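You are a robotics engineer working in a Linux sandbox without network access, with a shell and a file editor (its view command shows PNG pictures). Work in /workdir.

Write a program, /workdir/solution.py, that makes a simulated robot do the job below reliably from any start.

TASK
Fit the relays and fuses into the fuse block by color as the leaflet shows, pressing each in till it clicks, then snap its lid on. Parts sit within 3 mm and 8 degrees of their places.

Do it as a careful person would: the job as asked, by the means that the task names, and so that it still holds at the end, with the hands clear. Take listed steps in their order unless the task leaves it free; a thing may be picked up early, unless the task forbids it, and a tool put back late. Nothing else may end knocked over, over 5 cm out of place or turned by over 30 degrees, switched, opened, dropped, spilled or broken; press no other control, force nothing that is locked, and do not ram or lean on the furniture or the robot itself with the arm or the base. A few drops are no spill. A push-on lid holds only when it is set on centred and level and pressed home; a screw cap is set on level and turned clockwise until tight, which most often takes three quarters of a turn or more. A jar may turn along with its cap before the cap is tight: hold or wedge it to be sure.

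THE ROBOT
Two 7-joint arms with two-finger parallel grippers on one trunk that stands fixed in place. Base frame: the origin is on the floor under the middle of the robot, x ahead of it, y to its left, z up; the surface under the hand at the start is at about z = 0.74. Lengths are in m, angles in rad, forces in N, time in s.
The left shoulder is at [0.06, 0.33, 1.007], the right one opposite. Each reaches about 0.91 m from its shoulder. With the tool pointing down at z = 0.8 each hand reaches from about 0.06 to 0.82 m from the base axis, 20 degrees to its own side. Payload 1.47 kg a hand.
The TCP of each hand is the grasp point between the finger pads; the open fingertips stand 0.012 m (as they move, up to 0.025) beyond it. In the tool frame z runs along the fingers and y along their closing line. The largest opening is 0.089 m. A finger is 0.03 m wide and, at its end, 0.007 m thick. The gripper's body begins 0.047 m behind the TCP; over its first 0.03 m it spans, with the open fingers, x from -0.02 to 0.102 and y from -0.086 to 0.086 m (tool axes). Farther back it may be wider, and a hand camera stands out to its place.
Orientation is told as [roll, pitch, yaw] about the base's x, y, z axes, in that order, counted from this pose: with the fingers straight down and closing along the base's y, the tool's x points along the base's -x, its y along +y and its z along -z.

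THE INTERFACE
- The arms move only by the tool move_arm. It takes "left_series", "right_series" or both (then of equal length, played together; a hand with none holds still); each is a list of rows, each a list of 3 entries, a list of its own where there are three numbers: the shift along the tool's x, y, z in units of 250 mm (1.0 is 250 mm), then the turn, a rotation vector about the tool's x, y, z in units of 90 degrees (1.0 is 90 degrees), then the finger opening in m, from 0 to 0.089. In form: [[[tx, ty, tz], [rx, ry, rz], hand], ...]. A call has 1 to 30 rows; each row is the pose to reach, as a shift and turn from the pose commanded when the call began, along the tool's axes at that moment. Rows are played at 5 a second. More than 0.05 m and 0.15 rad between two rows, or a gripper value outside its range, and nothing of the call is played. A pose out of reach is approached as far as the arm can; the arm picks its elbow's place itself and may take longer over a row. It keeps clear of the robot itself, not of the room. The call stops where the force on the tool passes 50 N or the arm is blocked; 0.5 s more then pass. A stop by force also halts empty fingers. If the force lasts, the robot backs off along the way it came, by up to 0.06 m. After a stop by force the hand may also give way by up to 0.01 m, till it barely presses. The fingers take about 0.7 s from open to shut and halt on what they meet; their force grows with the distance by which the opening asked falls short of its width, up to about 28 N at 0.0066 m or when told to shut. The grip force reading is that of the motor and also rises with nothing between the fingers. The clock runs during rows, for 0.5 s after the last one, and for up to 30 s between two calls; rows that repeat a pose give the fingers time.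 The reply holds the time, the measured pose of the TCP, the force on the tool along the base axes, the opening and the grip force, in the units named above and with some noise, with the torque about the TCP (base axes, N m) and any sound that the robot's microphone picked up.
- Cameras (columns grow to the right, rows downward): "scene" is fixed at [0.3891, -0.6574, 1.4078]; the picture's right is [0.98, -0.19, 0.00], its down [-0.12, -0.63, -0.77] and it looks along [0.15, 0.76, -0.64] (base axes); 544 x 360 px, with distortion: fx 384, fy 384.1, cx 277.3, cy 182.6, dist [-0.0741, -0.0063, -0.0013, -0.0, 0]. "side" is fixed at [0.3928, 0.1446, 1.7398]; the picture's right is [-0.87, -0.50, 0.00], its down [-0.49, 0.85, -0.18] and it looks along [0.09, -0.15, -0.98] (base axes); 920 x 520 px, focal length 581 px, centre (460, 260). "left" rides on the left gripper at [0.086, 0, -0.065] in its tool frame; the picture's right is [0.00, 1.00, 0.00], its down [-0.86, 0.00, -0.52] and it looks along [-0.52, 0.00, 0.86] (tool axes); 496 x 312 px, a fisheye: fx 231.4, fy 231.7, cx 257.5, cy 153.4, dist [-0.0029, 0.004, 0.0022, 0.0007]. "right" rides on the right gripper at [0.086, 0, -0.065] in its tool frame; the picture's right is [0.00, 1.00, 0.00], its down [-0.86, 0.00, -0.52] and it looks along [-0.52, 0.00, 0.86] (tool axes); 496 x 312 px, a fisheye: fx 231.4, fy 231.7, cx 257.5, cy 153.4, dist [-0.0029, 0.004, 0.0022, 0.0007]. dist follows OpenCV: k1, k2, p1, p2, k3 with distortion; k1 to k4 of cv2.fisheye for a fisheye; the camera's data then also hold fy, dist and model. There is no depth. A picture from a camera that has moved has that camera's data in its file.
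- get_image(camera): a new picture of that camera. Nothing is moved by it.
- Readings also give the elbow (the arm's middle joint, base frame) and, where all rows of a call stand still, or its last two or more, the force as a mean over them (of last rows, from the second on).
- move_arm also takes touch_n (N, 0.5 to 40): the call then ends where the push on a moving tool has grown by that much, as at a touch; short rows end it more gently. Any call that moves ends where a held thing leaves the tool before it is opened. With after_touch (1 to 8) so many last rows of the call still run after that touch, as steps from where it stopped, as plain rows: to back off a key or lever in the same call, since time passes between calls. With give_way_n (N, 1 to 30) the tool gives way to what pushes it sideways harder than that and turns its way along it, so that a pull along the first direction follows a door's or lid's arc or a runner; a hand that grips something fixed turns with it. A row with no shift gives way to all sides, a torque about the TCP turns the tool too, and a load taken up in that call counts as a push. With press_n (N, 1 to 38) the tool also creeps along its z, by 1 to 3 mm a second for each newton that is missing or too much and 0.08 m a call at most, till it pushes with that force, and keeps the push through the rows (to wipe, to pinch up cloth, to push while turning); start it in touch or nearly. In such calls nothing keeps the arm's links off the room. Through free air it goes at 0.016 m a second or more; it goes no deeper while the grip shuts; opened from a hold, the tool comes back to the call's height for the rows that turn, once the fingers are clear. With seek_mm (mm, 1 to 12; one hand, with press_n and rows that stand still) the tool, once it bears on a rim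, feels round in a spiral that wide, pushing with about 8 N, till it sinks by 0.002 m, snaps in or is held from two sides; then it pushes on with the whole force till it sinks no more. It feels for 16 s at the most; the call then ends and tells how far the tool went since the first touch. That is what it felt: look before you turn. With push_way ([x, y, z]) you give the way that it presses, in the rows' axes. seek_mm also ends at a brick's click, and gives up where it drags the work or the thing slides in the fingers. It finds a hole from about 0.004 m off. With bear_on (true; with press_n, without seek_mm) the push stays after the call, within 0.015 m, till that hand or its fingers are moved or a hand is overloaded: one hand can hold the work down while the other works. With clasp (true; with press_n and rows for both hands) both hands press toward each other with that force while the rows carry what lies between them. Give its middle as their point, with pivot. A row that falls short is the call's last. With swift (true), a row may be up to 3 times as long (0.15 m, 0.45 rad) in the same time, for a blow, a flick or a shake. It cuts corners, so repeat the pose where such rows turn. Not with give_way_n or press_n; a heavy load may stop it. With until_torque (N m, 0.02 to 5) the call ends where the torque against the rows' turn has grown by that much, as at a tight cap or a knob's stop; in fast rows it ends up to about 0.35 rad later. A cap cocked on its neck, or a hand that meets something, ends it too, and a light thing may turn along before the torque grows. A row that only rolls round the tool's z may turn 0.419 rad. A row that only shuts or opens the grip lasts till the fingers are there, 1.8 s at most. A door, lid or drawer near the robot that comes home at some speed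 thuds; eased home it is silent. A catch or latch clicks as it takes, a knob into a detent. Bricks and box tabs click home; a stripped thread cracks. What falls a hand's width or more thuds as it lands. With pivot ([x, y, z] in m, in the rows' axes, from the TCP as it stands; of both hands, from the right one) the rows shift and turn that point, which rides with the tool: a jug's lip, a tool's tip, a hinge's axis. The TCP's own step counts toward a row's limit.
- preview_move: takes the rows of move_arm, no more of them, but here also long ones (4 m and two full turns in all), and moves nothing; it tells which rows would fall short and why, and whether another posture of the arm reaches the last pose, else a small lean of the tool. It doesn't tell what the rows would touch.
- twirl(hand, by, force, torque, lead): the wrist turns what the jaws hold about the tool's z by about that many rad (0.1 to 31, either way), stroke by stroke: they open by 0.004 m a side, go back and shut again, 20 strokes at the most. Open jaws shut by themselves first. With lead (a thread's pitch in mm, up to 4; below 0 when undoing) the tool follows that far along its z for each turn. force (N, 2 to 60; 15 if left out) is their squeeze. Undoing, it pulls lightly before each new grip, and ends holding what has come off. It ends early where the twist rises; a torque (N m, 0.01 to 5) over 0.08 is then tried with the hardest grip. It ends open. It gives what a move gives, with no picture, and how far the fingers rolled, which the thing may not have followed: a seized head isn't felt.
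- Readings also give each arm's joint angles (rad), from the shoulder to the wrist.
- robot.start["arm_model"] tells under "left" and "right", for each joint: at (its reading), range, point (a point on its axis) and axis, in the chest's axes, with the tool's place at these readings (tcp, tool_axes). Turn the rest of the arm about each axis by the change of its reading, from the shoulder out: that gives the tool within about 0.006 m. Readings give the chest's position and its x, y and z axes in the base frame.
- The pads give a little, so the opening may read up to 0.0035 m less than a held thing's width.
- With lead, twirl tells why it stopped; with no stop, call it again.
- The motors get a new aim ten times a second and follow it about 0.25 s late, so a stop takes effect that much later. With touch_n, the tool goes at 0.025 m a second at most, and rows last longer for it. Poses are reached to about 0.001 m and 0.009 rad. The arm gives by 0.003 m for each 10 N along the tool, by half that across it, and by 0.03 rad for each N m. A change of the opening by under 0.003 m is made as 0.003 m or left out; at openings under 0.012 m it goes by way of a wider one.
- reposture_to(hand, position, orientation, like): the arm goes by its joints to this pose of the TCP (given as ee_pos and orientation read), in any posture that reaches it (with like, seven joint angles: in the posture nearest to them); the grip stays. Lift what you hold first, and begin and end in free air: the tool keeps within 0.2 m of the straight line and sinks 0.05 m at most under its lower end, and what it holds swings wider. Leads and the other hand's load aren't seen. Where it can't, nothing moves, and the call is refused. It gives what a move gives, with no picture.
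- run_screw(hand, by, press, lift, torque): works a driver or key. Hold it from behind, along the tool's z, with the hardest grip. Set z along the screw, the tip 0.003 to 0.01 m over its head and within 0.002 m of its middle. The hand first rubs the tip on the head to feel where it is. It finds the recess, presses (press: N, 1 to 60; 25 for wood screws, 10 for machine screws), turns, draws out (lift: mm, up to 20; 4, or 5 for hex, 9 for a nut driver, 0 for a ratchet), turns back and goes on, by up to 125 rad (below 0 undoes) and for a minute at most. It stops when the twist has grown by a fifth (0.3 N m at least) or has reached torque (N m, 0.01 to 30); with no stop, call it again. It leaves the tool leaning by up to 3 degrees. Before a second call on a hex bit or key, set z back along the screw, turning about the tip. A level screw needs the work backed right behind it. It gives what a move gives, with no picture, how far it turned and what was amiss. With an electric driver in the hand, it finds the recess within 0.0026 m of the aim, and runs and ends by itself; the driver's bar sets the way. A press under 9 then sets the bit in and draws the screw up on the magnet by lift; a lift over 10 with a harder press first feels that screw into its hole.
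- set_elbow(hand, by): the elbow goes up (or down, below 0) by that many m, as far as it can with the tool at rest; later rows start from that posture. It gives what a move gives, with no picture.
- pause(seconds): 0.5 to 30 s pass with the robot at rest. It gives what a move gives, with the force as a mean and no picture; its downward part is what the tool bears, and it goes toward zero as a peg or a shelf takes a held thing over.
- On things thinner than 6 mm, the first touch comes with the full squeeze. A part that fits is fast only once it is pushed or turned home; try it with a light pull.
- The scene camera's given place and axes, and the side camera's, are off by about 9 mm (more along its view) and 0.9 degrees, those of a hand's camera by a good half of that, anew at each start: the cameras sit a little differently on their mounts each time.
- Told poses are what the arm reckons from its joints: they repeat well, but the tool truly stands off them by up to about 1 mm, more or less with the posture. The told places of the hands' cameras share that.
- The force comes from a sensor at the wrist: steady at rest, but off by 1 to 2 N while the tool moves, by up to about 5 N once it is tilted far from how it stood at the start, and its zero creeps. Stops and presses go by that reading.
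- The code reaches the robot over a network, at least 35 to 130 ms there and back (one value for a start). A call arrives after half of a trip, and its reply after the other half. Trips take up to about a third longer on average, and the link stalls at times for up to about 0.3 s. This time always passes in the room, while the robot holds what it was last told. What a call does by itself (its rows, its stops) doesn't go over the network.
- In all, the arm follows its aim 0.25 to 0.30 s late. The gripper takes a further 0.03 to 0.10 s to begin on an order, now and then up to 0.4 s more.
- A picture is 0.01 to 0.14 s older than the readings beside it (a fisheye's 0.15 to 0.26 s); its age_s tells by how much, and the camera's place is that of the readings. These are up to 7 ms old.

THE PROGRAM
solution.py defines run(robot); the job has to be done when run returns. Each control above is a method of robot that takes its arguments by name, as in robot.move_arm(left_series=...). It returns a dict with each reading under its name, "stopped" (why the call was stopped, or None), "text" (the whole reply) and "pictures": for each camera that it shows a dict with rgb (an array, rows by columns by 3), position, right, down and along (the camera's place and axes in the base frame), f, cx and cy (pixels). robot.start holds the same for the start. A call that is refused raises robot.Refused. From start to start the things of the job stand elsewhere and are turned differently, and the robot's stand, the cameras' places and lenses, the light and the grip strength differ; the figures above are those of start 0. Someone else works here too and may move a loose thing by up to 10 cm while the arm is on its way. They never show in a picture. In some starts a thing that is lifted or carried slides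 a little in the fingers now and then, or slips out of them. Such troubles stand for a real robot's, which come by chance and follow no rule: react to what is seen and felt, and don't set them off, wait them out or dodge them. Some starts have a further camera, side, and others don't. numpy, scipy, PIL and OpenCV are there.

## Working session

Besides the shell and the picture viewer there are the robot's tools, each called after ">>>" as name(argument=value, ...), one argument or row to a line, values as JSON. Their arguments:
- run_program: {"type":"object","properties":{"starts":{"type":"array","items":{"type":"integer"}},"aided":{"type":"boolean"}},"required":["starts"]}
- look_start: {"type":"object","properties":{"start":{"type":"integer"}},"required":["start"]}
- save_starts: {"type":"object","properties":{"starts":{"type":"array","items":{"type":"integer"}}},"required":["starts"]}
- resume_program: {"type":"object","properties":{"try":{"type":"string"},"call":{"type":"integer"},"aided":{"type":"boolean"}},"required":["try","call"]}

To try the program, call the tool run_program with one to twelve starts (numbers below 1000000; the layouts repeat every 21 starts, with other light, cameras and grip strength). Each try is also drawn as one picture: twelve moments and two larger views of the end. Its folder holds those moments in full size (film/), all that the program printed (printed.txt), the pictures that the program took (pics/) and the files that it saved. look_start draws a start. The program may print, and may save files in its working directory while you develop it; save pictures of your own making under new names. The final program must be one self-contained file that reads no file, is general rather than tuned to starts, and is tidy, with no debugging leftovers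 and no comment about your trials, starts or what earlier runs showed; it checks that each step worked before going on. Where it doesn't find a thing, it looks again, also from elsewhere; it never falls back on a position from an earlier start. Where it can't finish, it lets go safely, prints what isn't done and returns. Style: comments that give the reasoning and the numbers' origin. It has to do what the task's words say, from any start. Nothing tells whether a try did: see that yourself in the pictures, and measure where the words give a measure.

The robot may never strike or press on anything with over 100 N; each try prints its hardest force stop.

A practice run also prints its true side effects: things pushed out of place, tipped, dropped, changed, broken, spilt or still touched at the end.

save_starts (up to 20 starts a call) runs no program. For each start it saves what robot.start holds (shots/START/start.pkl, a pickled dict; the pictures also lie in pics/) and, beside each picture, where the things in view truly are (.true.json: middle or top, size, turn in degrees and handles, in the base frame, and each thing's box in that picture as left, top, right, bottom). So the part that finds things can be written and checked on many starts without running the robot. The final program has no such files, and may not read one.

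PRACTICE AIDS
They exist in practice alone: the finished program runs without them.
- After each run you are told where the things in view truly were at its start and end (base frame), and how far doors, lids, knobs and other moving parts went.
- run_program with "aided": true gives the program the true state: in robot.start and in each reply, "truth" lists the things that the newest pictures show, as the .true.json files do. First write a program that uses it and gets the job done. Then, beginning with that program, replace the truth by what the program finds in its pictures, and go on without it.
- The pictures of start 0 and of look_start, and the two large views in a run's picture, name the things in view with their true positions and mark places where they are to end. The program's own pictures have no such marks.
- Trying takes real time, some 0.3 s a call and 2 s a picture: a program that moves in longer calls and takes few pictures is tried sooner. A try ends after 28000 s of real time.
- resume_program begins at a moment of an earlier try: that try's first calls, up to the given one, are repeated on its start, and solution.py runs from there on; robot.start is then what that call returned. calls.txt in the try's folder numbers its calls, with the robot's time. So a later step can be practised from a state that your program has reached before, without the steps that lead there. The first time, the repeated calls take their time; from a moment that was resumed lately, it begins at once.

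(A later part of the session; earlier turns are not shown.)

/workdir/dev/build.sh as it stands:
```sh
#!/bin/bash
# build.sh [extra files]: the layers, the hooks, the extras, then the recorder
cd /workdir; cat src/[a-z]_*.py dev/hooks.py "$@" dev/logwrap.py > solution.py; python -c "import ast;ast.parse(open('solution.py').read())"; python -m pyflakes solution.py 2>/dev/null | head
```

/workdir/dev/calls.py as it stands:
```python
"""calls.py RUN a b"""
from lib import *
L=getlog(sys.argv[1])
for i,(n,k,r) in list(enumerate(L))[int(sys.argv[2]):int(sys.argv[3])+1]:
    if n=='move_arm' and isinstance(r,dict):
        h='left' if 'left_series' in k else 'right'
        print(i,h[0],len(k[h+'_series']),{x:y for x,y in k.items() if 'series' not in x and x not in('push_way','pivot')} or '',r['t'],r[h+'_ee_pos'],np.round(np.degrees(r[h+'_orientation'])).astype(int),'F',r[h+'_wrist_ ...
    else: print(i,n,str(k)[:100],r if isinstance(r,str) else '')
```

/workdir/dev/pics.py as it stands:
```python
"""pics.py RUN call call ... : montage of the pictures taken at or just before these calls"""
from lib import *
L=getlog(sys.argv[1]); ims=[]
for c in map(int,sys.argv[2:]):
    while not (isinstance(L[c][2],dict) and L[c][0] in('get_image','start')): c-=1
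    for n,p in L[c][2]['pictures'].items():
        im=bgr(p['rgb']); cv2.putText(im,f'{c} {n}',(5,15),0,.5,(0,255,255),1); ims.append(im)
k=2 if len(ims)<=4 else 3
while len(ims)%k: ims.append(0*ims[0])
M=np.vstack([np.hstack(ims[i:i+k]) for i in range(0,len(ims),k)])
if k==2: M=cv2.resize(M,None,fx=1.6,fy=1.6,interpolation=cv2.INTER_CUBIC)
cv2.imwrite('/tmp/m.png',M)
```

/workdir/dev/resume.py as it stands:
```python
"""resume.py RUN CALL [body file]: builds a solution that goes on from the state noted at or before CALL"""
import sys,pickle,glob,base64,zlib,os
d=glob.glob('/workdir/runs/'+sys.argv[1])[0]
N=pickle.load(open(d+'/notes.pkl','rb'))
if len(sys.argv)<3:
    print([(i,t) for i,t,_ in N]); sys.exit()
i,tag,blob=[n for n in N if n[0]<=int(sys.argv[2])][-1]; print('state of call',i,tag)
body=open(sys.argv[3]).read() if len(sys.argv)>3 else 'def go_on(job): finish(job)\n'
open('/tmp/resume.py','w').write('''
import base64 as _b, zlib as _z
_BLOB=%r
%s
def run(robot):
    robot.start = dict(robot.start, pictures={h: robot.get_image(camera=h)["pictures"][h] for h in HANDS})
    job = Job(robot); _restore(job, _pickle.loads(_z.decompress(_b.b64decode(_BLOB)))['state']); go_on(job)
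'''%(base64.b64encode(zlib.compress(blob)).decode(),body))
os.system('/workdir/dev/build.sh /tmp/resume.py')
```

```bash
cd /workdir && cut -c1-170 runs/020_start7/debug.txt | grep -v "heard\|TROUBLE\|~truth before\|~truth after\|  found.* True\|    gap\|taker short" | awk '$1>=97' | grep -v "press \(9\|15\|19\) " | sed -n 1,190p
```

```text
  97    lid 0.56 [ 0.729 -0.162  0.74 ]
  97    found orange 1.19 [0.683 0.019 0.744] False [0. 1. 0.]
  97    found blue 1.12 [0.739 0.028 0.744] False [0. 1. 0.]
  97    found green 1.11 [0.59  0.045 0.744] False [0. 1. 0.]
  97    found yellow 0.98 [ 0.47  -0.014  0.744] False [0. 1. 0.]
  97    found red 0.94 [0.626 0.164 0.744] False [0. 1. 0.]
  97    found purple 0.91 [ 0.744 -0.411  0.748] False [0. 1. 0.]
  97    found white 0.91 [0.774 0.147 0.744] False [0. 1. 0.]
  97    found teal 0.86 [ 0.545 -0.257  0.748] False [0. 1. 0.]
  97    found black 0.83 [ 0.475 -0.261  0.754] False [0. 1. 0.]
  97    found brown 0.82 [0.498 0.121 0.744] False [0. 1. 0.]
  97    found black 0.62 [ 0.604 -0.411  0.754] False [0. 1. 0.]
  97 grey fit right room 7.0 worth 8.8 t 128.1
 100    confirm grey 0.77 0.12 [ 0.1 -0.5]
 107    take right fit short 0.5 [ 0.   0.  -0.2]
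 116       ~truth at socket err(tool) [-0.9  1.4 -0.5] tilt 0 vs 1 yaw -90.0
 128 black pass right room 7.0 worth 8.3 t 201.1
 131    confirm black 0.83 1.06 [-0.1 -0.5]
 138    take right pass short 1.2 [-0.2 -0.2  0. ]
 148    measure right 0.20 [-0.5 -0.3 -0.6] 0.6 deg
 160    measure left 0.15 [ 0.   0.1 -0.1] 1.6 deg
 168       ~truth at socket err(tool) [ 0.4 -0.5  0.3] tilt 0 vs 1 yaw -90.0
 180 black move right room 7.0 worth 6.3 t 276.8
 186    confirm black 0.62 0.92 [ 0.4 -0. ]
 192    take right move short 0.3 [-0.1  0.1 -0.1]
 199    down -0.3 [-0.2 -0.2  0.4]
 203    refit black ('1.01', array([-0.1, -0.6,  0.3]), array([0., 1., 0.]), 'black')
 203 black pass left room 7.0 worth 8.3 t 316.7
 208    confirm black 1.01 0.94 [-1.3 -0.5]
 215    take left pass short 0.9 [-0.5  0.2  0.9]
 225    measure left 0.24 [0.8 0.4 0.2] 0.4 deg
 236    measure right 0.34 [ 0.   0.4 -0.8] 1.5 deg
 243       ~truth at socket err(tool) [ 0.4  0.6 -0.1] tilt 0 vs 1 yaw 90.0
 248       press 23 pivot [-1.2  0.1 -0.5] [-7.6 -2.  22.2] 
 256 teal move right room 4.1 worth 4.3 t 398.0
 259    confirm teal 0.86 1.00 [ 0.2 -1.3]
 264    take right move short 0.3 [-0.4  0.2  0.2]
 272    down 12.9 [0.2 0.3 0.2]
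 276    refit teal ('1.19', array([ -5.5, -11.2, -13. ]), array([0., 1., 0.]), 'teal')
 276 teal pass left room 7.0 worth 7.8 t 428.8
 280    confirm teal 1.19 1.07 [-1.9  0.7]
 287    take left pass short 1.0 [-0.6 -0.1  1. ]
 296    measure left 0.50 [-0.4  0.2  0.3] 0.3 deg
 308    measure right 0.55 [ 0.3 -0.1  0.4] 2.0 deg
 316       ~truth at socket err(tool) [ 0.6  0.7 -0.9] tilt 0 vs 1 yaw 90.0
 321       press 23 pivot [-0.6 -0.1  0.9] [-6.4 -0.9 20.7] 
 329 purple move right room 7.0 worth 5.3 t 505.2
 332    confirm purple 0.91 1.15 [-1.1 -0.1]
 339    take right move short 1.6 [-0.1 -0.2 -0.1]
 347    down -1.2 [-0.2  0.   0.1]
 351    refit purple ('1.14', array([0.9, 0.4, 1.1]), array([0., 1., 0.]), 'purple')
 351 purple pass left room 7.0 worth 7.8 t 538.8
 356    confirm purple 1.14 1.04 [-1.5  0.5]
 360    take left pass short 0.2 [-1.1 -0.4  0.7]
 369    measure left 0.50 [-0.4 -0.1  0.5] 0.1 deg
 381    measure right 0.51 [0.1 0.1 0.1] 1.4 deg
 389       ~truth at socket err(tool) [-0.2  0.7 -0.1] tilt 0 vs 1 yaw 90.0
 394       press 23 pivot [-1.2 -0.1 -0.6] [-6.4 -1.2 21.5] 
 402 green move left room 2.4 worth 1.8 t 613.0
 411    refit green ('1.11', array([-1.4, -0.7,  0. ]), array([0., 1., 0.]), 'green')
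 411 green move left room 2.7 worth 2.1 t 632.3
 414    confirm green 1.11 1.25 [0.2 0. ]
 421    take left move short 0.4 [-0.9 -0.3  0.9]
 428    down -0.1 [-0.2  0.1  0.2]
 432    refit green ('1.32', array([0.3, 0.1, 0. ]), array([0., 1., 0.]), 'green')
 432 green pass left room 7.0 worth 7.4 t 665.1
 435    confirm green 1.32 1.17 [0.3 0.2]
 442    take left pass short 0.8 [-1.  -0.3  0.9]
 451    measure left 0.65 [-0.1  0.1 -0.2] 2.0 deg
 463    measure right 0.53 [ 0.   0.  -0.6] 0.8 deg
 472       ~truth at socket err(tool) [ 0.7  0.4 -0.9] tilt 0 vs 1 yaw 90.0
 484 blue move left room 5.0 worth 3.8 t 737.3
 489    confirm blue 1.12 1.64 [-0.2  0.3]
 496    take left move short 0.8 [-1.1 -0.6  1.1]
 504    down -0.1 [0.  0.1 0.1]
 508    refit blue ('1.60', array([ 0.4, -0.1,  0.1]), array([0., 1., 0.]), 'blue')
 508 blue pass right room 7.0 worth 7.4 t 775.9
 513    confirm blue 1.60 1.22 [0.7 0.3]
 518    take right pass short 1.2 [-0.1  0.   0.4]
 527    measure right 0.67 [-0.6  0.3 -0. ] 0.0 deg
 539    measure left 0.38 [ 0.2  0.4 -0.3] 0.5 deg
 547       ~truth at socket err(tool) [ 0.7  0.4 -0.4] tilt 0 vs 0 yaw -90.0
 559 yellow pass right room 7.0 worth 7.3 t 848.3
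 565    confirm yellow 0.98 0.45 [ 0.8 -0.2]
 565 yellow: the yellow one is not where it was
 574    confirm brown 0.82 0.85 [1.8 0.3]
 574    found yellow 1.42 [ 0.47  -0.013  0.744] False [0. 1. 0.]
 574 yellow pass right room 7.0 worth 7.3 t 872.4
 578    confirm yellow 1.42 0.50 [ 0.5 -0.4]
 578 yellow: the yellow one is not where it was
 587    confirm brown 0.82 0.87 [ 0.2 -0.1]
 587    found yellow 1.41 [ 0.47  -0.014  0.744] False [0. 1. 0.]
 587 yellow pass right room 7.0 worth 7.3 t 894.8
 591    confirm yellow 1.41 0.51 [ 0.2 -0.4]
 591 yellow: the yellow one is not where it was
 600    confirm brown 0.82 0.87 [0.1 0.2]
 600    found yellow 1.40 [ 0.47  -0.014  0.744] False [0. 1. 0.]
 600 yellow pass right room 7.0 worth 7.3 t 917.0
 604    confirm yellow 1.40 0.54 [ 0.1 -0.6]
 604 yellow: the yellow one is not where it was
 613    confirm brown 0.82 0.87 [ 0.1 -0.1]
 613    found yellow 1.41 [ 0.471 -0.013  0.744] False [0. 1. 0.]
 613 yellow pass right room 7.0 worth 7.3 t 939.2
 617    confirm yellow 1.41 0.57 [-0.3 -0.7]
 617 yellow: the yellow one is not where it was
 626    confirm brown 0.82 0.89 [-0.2 -0.5]
 626    found yellow 1.41 [ 0.471 -0.013  0.744] False [0. 1. 0.]
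 626 yellow pass right room 7.0 worth 7.3 t 961.3
 630    confirm yellow 1.41 0.55 [ 0.4 -0.5]
 630 yellow: the yellow one is not where it was
 639    confirm brown 0.82 0.87 [0.1 0.5]
 639    found yellow 1.40 [ 0.471 -0.014  0.744] False [0. 1. 0.]
 639 red pass left room 7.0 worth 7.1 t 983.6
 645    confirm red 0.94 1.27 [-0.7 -0.1]
 650    take left pass short 0.3 [-0.9 -0.5  0.5]
 659    measure left 0.70 [ 0.1 -0.   0.5] 0.3 deg
 671    measure right 0.58 [-0.2  0.3 -1.3] 1.2 deg
 680       ~truth at socket err(tool) [ 0.5  0.3 -1.1] tilt 0 vs 1 yaw 90.0
 685       press 23 pivot [-1.1  0.6 -0.2] [-8.3 -3.4 24.1] 
 693 white move left room 6.7 worth 4.1 t 1067.0
 698    confirm white 0.91 1.28 [-0.5  0.1]
 701    take left move short 0.3 [-0.9 -0.6  0.5]
 708    down -0.0 [ 0.2 -0.2  0.7]
 712    refit white ('1.21', array([-0.3,  0.3, -0. ]), array([0., 1., 0.]), 'white')
 712 white pass left room 7.0 worth 7.4 t 1100.9
 723    confirm white 1.21 1.15 [-0.2  0.5]
 728    take left pass short 0.8 [-0.3 -0.5  0.5]
 734 white: it slipped out of the left hand
 746    confirm brown 0.82 0.87 [-2.4 -0.4]
 746    confirm yellow 1.40 1.38 [-1.8  0.3]
 787    confirm lid 0.68 [0.  0.2]
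 787    confirm orange 1.19 1.13 [-0.8  0.2]
 787    confirm brown 0.82 1.11 [0.1 0.1]
 787    confirm yellow 1.40 1.11 [0.5 0.4]
 794    refit white ('0.17', array([-9.4, 21.3, 18.5]), array([0., 0., 1.]), 'white')
 800    refit white ('0.31', array([12.7,  0.7,  0. ]), array([0., 0., 1.]), 'white')
 807    refit white ('0.40', array([ 1. , -0.9,  0. ]), array([ 0.,  0., -1.]), 'white')
 814    refit white ('0.26', array([-8.9,  3.2,  0. ]), array([0., 0., 1.]), 'white')
 821    refit white ('0.00', array([3.7, 2.1, 0. ]), array([-1.,  0.,  0.]), 'white')
 829    refit white ('0.06', array([-12.1,  -3.7,   6.5]), array([ 0.,  0., -1.]), 'white')
 839    refit white ('-0.13', array([ 9.2,  9. , 10. ]), array([-1.,  0.,  0.]), 'brown')
 839 white: it is nowhere to be seen
 879    confirm lid 0.68 [-0.1 -0. ]
 879    confirm orange 1.19 1.05 [ 0.2 -0. ]
 879    confirm brown 0.82 1.09 [-0.2  0.1]
 879    confirm yellow 1.40 1.06 [-0.2 -0.2]
 879    found white 0.47 [ 0.642 -0.633  0.744] False [0. 1. 0.]
 879 white move right room 6.8 worth 4.7 t 1375.5
 885    refit white ('0.17', array([-10.5,  19.9,  18.5]), array([0., 0., 1.]), 'white')
 925    confirm lid 0.69 [-0.1  0.1]
 925    confirm orange 1.19 1.15 [-0.1  0.1]
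 925    confirm brown 0.82 1.10 [ 0.3 -0.2]
 925    confirm yellow 1.40 1.10 [0.2 0.3]
 925    found white 0.43 [ 0.644 -0.637  0.744] False [0. 1. 0.]
 925 white move right room 7.0 worth 4.8 t 1447.4
 933    refit white ('-0.02', array([-13.3,  17.8,  10. ]), array([-1.,  0.,  0.]), 'white')
 973    confirm lid 0.68 [0.  0.2]
 973    confirm orange 1.19 1.15 [-0.1  0. ]
 973    confirm brown 0.82 1.10 [-0.3  0.1]
 973    confirm yellow 1.40 1.12 [ 0.  -0.3]
 973    found white 0.52 [ 0.643 -0.633  0.744] False [0. 1. 0.]
 973 white move right room 5.8 worth 4.6 t 1521.3
 978    confirm white 0.52 -0.68 [-1.7 -0. ]
 978 white: the white one is not where it was
1027    confirm lid 0.73 [-0.  -0.5]
1027    confirm orange 1.19 1.15 [0.1 0.1]
1027    confirm brown 0.82 1.11 [0.2 0. ]
1027    confirm yellow 1.40 1.09 [-0.3  0.6]
1033    refit white ('0.30', array([12.9, -0.3,  0. ]), array([0., 0., 1.]), 'white')
1041    refit white ('0.29', array([-9.3,  2.3,  0. ]), array([0., 0., 1.]), 'white')
1049    refit white ('0.44', array([1., 0., 0.]), array([ 0.,  0., -1.]), 'white')
1049 white move left room 7.0 worth 5.8 t 1657.6
1055    refit white ('0.36', array([ 0. , -0.1, -0. ]), array([ 0.,  0., -1.]), 'white')
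1096    confirm lid 0.73 [0.2 0.3]
1096    confirm orange 1.19 1.15 [-0.1 -0.1]
1096    confirm brown 0.82 1.10 [ 0.1 -0.2]
1096    confirm yellow 1.40 1.10 [ 0.2 -0.4]
1103    refit white ('0.30', array([13.2, -0.3,  0. ]), array([0., 0., 1.]), 'white')
1111    refit white ('0.28', array([-8.9,  3.2,  0. ]), array([0., 0., 1.]), 'white')
1119    refit white ('0.44', array([ 0.7, -0.1,  0. ]), array([ 0.,  0., -1.]), 'white')
1119 white move left room 7.0 worth 5.8 t 1767.7
1125    refit white ('0.35', array([-0.2,  0. , -0. ]), array([ 0.,  0., -1.]), 'white')
1170    confirm lid 0.74 [-0.2  0. ]
1170    confirm orange 1.19 1.14 [-0.   0.2]
1170    confirm brown 0.82 1.10 [-0.2  0.3]
1170    confirm yellow 1.40 1.10 [-0.1  0.3]
1177    refit white ('0.30', array([13.3, -0.5,  0. ]), array([0., 0., 1.]), 'white')
1184    refit white ('0.28', array([-9. ,  1.5,  0. ]), array([0., 0., 1.]), 'white')
1192    refit white ('0.43', array([ 1. , -0.2,  0. ]), array([ 0.,  0., -1.]), 'white')
1192 white move left room 7.0 worth 5.8 t 1881.1
```

```bash
cd /workdir && export OMP_NUM_THREADS=1 OPENBLAS_NUM_THREADS=1 && python dev/calls.py 020_start7 729 735; python dev/pics.py 020_start7 738 742 746 565 | tail -1; tail -25 runs/020_start7/debug.txt | cut -c1-150
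```

```text
729 l 3  1138.8 [0.3579, 0.0238, 0.7674] [  0   0 -45] F [-0.5, -0.4, 0.5] g 0.0432 0.0  
730 l 2  1140.0 [0.3579, 0.0238, 0.7674] [  0   0 -45] F [-0.5, -0.5, 0.6] g 0.0292 27.0  
731 l 8  1142.2 [0.3588, 0.0231, 0.8356] [  0   0 -45] F [-0.6, -0.7, 0.3] g 0.0292 27.6  
732 l 20  1146.8 [0.3798, 0.0271, 0.851] [ 7 19 95] F [-0.4, -0.3, 0.4] g 0.0292 27.4  
733 l 20  1150.1 [0.3945, 0.0296, 0.8619] [  31  -18 -167] F [0.1, -0.8, -0.3] g 0.0 22.6 stopped in row 15 (left hand): the held thing left the tool; the commanded pose is now the measured one ['heard: thud']
734 l 3  1151.3 [0.3946, 0.0297, 0.8618] [  31  -18 -167] F [0.1, -0.9, -0.1] g 0.0 22.4  
735 l 18  1155.4 [0.3908, 0.0355, 0.9014] [ 0  0 92] F [-0.4, -0.5, 0.6] g 0.0 22.5  
1698    take left move short 0.7 [-0.9 -1.4  0.6]
1700    gap 29.2 of 29.0 [-0.6 -1.5  0.6]
1705 brown: something lies where it was to be put down
1705 TROUBLE brown something lies where it was to be put down
1710    down 2.1 [ 0.   0.2 -0.1]
1714    refit brown ('1.26', array([-0.5,  0.3, -2.2]), array([0., 1., 0.]), 'brown')
1714 brown pass right room 7.0 worth 7.4 t 2703.8
1718    confirm brown 1.26 1.06 [ 0.9 -0.5]
1725    take right pass short 1.0 [0.2 0.2 0.3]
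1727    gap 29.2 of 29.0 [0.  0.2 0.3]
1734       ~truth before err(tool) [ 0.3 -0.4 -0.1] tilt 47 vs 47 yaw -75.0
1734    measure right 0.38 [ 0.1  0.  -0.7] 2.2 deg
1734       ~truth after  err(tool) [ 0.4 -0.4 -0.6] tilt 49 vs 47 yaw -75.0
1738    taker short 0.3 at 36.3 [-0.1 -1.8 -0.7]
1739    gap 9.2 of 9.0 [-0.1 -1.9  0.5] [-1.   0.5  1. ]
1745       ~truth before err(tool) [0.4 0.4 0.4] tilt 49 vs 48 yaw -75.0
1745    measure left 0.32 [ 0.1  0.3 -0.2] 0.4 deg
1745       ~truth after  err(tool) [0.6 0.4 0.2] tilt 49 vs 48 yaw -75.0
1753       ~truth at socket err(tool) [0.9 0.1 0.5] tilt 0 vs 1 yaw -90.0
1755       press 9 give_way_n [ 1.1 -0.6  8.6] [-0.7 -1.1  7.5] 
1756       press 15 give_way_n [ 1.  -0.3  5.6] [-2.7  0.1 15. ] 
1757       press 19 pivot [ 0.8 -0.4  4.5] [-3.5  1.6 18.9] 
1758    heard: snap
1758       press 23 pivot [ 1.  -0.2  0.1] [-7.4  5.  24.6] 
1766 RESULT 10 False 2779.8
```

View /tmp/m.png

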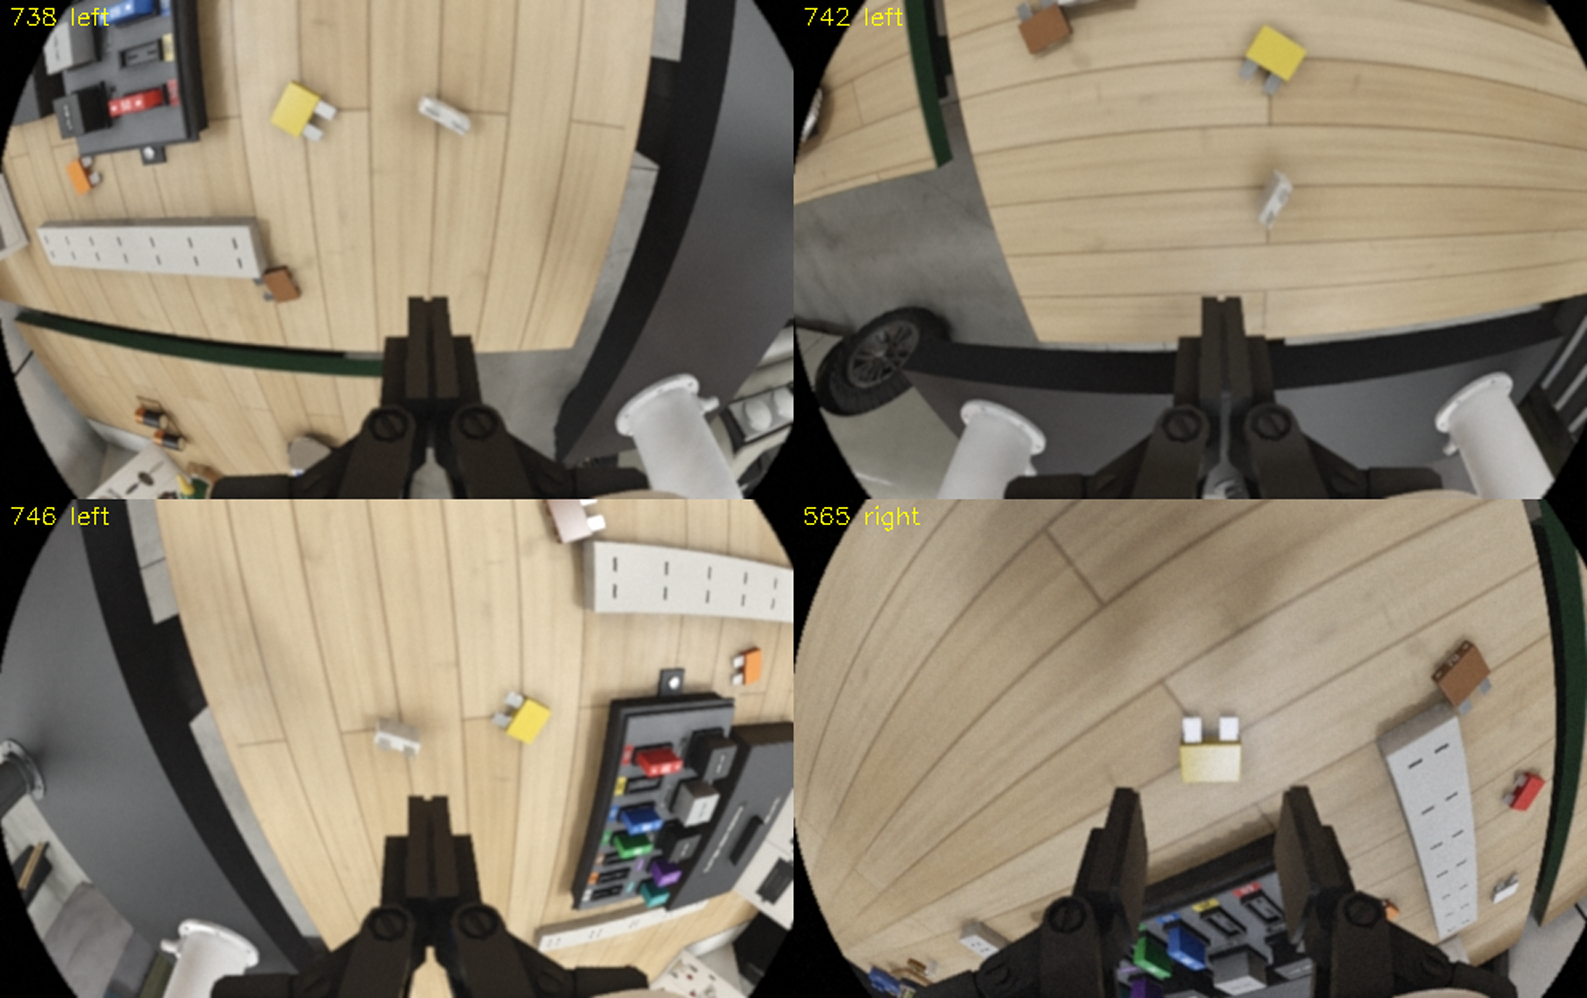

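```bash
cd /workdir && export OMP_NUM_THREADS=1 OPENBLAS_NUM_THREADS=1 && tail -22 runs/020_start3/debug.txt | cut -c1-250; grep -n -B12 -A6 "no proper" runs/020_start3/debug.txt | cut -c1-150 | head -24; python dev/resume.py 020_start3 | tr ',' ' ' | tail -c 300
```

```text
 823       press 9 give_way_n [-1.4  0.1  9.6] [-0.9 -1.   3.6] 
 824    heard: snap
 824       press 15 give_way_n [-1.2  0.2  4. ] [-2.1  1.5 14.4] 
 832 lid right room 5.3 worth 5.2 [[0.0, 1.0, 0.0, 0.0], [1.0, 0.0, 0.0, 0.0], [0.0, 0.0, -1.0, 0.067], [0.0, 0.0, 0.0, 1.0]]
 836    confirm lid 0.55 [ 0.1 -5.2]
 843    take right fit short 0.6 [-0.5 -1.6  0.3]
 845    gap 12.2 of 12.0 [-0.6 -1.6  0.3]
 855       ~truth at socket err(tool) [-5.5 -0.4  0.3] tilt 0 vs 0 yaw -90.0
 857       press 9 give_way_n [-0.7  1.5  2.5] [-0.3  0.   4.7] 
 858       press 15 give_way_n [-0.3  1.3  2.5] [-0.3 -1.9 12.4] 
 859       press 19 pivot [-0.3  1.2  2.2] [-3.9 -5.1 17.4] 
 860       press 23 pivot [-0.3  1.2  2. ] [-6.9 -6.4 22.6] 
 861       press 23 give_way_n [-0.4  1.2  2. ] [-2.  -2.8 21.8] 
 862       press 27 pivot [-0.4  1.   1.5] [-3.7 -4.  25.4] 
 863       press 27 give_way_n [-0.5  1.   1.5] [-1.6 -2.9 26. ] 
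 864       press 30 pivot [-0.5  1.   1.1] [-2.5 -2.5 29.1] 
 865       press 30 give_way_n [-0.5  0.9  1. ] [-1.5 -1.9 29.7] 
 866       press 32 pivot [-0.6  0.9  0.7] [-2.5 -3.3 31.5] 
 867       press 32 give_way_n [-0.8  0.8  0.6] [-0.1 -1.2 31.9] 
 873 lid: it did not snap on
 873 TROUBLE lid it did not snap on
 873 RESULT 12 False 1324.9
43- 182       ~truth before err(tool) [-0.1 -0.8 -0.1] tilt 47 vs 47 yaw -76.0
44- 182    measure left 0.13 [0.1 0.1 0.6] 0.5 deg
45- 182       ~truth after  err(tool) [-0.1 -0.8 -0.1] tilt 47 vs 47 yaw -76.0
46- 191       ~truth at socket err(tool) [-0.5  0.3  0.6] tilt 0 vs 1 yaw -90.0
47- 193       press 9 give_way_n [-0.8  0.2 10.1] [-0.4 -0.1  6.1] 
48- 194       press 15 give_way_n [-0.9  0.2  5.6] [-1.8  1.  14.6] 
49- 195    heard: snap
50- 195       press 19 pivot [-1.   0.4  1.7] [-1.5  1.4 15. ] 
51- 203 black pass right room 7.0 worth 8.1 t 314.2
52- 207    confirm black 0.65 1.03 [-0.9  0.5]
53- 212    take right pass short 0.8 [-0.3 -0.8 -0.4]
54- 214    gap 0.0 of 28.0 [ 0.1 -0.7 -0.4]
55: 216 black: the fingers got no proper hold
56: 216 TROUBLE black the fingers got no proper hold
57- 226    confirm teal 0.99 0.80 [-0.4  0. ]
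58- 226    confirm purple 0.91 1.27 [-0.   0.2]
59- 226    found black 0.68 [ 0.507 -0.328  0.753] False [0. 1. 0.]
60- 226 black pass right room 7.0 worth 8.3 t 353.7
61- 229    confirm black 0.68 0.96 [0.5 1.2]
62- 235    take right pass short 0.7 [-0.3 -1.  -0.1]
 (711  'measure')  (711  'insert')  (719  'push')  (731  'recover')  (731  'fit')  (757  'measure')  (766  'measure')  (766  'insert')  (772  'push')  (784  'recover')  (784  'fit')  (800  'measure')  (812  'measure')  (812  'insert')  (821  'push')  (832  'recover')  (832  'close')  (855  'push')]
```

```bash
cd /workdir && export OMP_NUM_THREADS=1 OPENBLAS_NUM_THREADS=1 && grep "found black\|   lid\|confirm lid" runs/020_start3/debug.txt | cut -c1-120; python dev/calls.py 020_start3 843 856 | cut -c1-150; python dev/pics.py 020_start3 836 851 855 207; ls runs/020_start3 runs/020_start3/film | head -30
```

```text
  98    lid 0.63 [ 0.681 -0.08   0.739]
  98    found black 0.71 [ 0.368 -0.24   0.753] False [0. 1. 0.]
  98    found black 0.65 [ 0.6   -0.351  0.753] False [0. 1. 0.]
 226    found black 0.68 [ 0.507 -0.328  0.753] False [0. 1. 0.]
 836    confirm lid 0.55 [ 0.1 -5.2]
843 r 2  1278.2 [0.6813, -0.0846, 0.8069] [  0   0 -85] F [-0.5, -1.6, 0.3] g 0.0259 0.1  
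844 r 3  1279.4 [0.6812, -0.0847, 0.8081] [  0   0 -85] F [-0.6, -2.0, 0.3] g 0.0259 0.0  
845 r 2  1280.6 [0.6811, -0.0848, 0.808] [  0   0 -85] F [-0.6, -1.6, 0.3] g 0.0122 27.8  
846 r 8  1282.8 [0.6814, -0.0849, 0.8767] [  0   0 -85] F [-0.5, -1.9, -1.3] g 0.0122 28.2  
847 r 6  1284.6 [0.54, -0.0691, 0.8817] [  0   0 -90] F [-0.6, -1.9, -0.5] g 0.0122 27.9  
848 r 1  1285.4 [0.5404, -0.0691, 0.8817] [  0   0 -90] F [-0.8, -2.0, -0.5] g 0.0122 28.2  
849 get_image {'camera': 'right'} 
850 r 6 {'touch_n': 4.0} 1288.0 [0.5409, -0.0697, 0.8429] [  0   0 -90] F [-0.4, -2.5, -0.2] g 0.0122 28.0  
851 r 2  1289.0 [0.5404, -0.0685, 0.8427] [  0   0 -90] F [-0.5, -1.7, -0.8] g 0.0122 28.0  
852 r 2  1290.0 [0.5413, -0.0703, 0.8434] [  0   0 -90] F [-0.4, -1.4, -1.3] g 0.0122 28.4  
853 r 2  1291.0 [0.5406, -0.069, 0.8419] [  0   0 -90] F [-0.5, -1.9, -1.4] g 0.0122 28.1  
854 r 1  1291.8 [0.5406, -0.069, 0.8421] [  0   0 -90] F [-0.3, -1.8, -0.8] g 0.0122 27.3  
855 get_image {'camera': 'right'} 
856 r 2  1292.8 [0.5406, -0.069, 0.842] [  0   0 -90] F [-0.8, -1.9, -1.3] g 0.0122 28.1  
runs/020_start3:
calls.txt
debug.txt
film
film.png
log.pkl
notes.pkl
pics
printed.txt
solution.py

runs/020_start3/film:
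00_0s.png
01_38s.png
02_91s.png
03_131s.png
04_219s.png
05_304s.png
06_469s.png
07_645s.png
08_796s.png
09_935s.png
10_1152s.png
11_1325s.png
```

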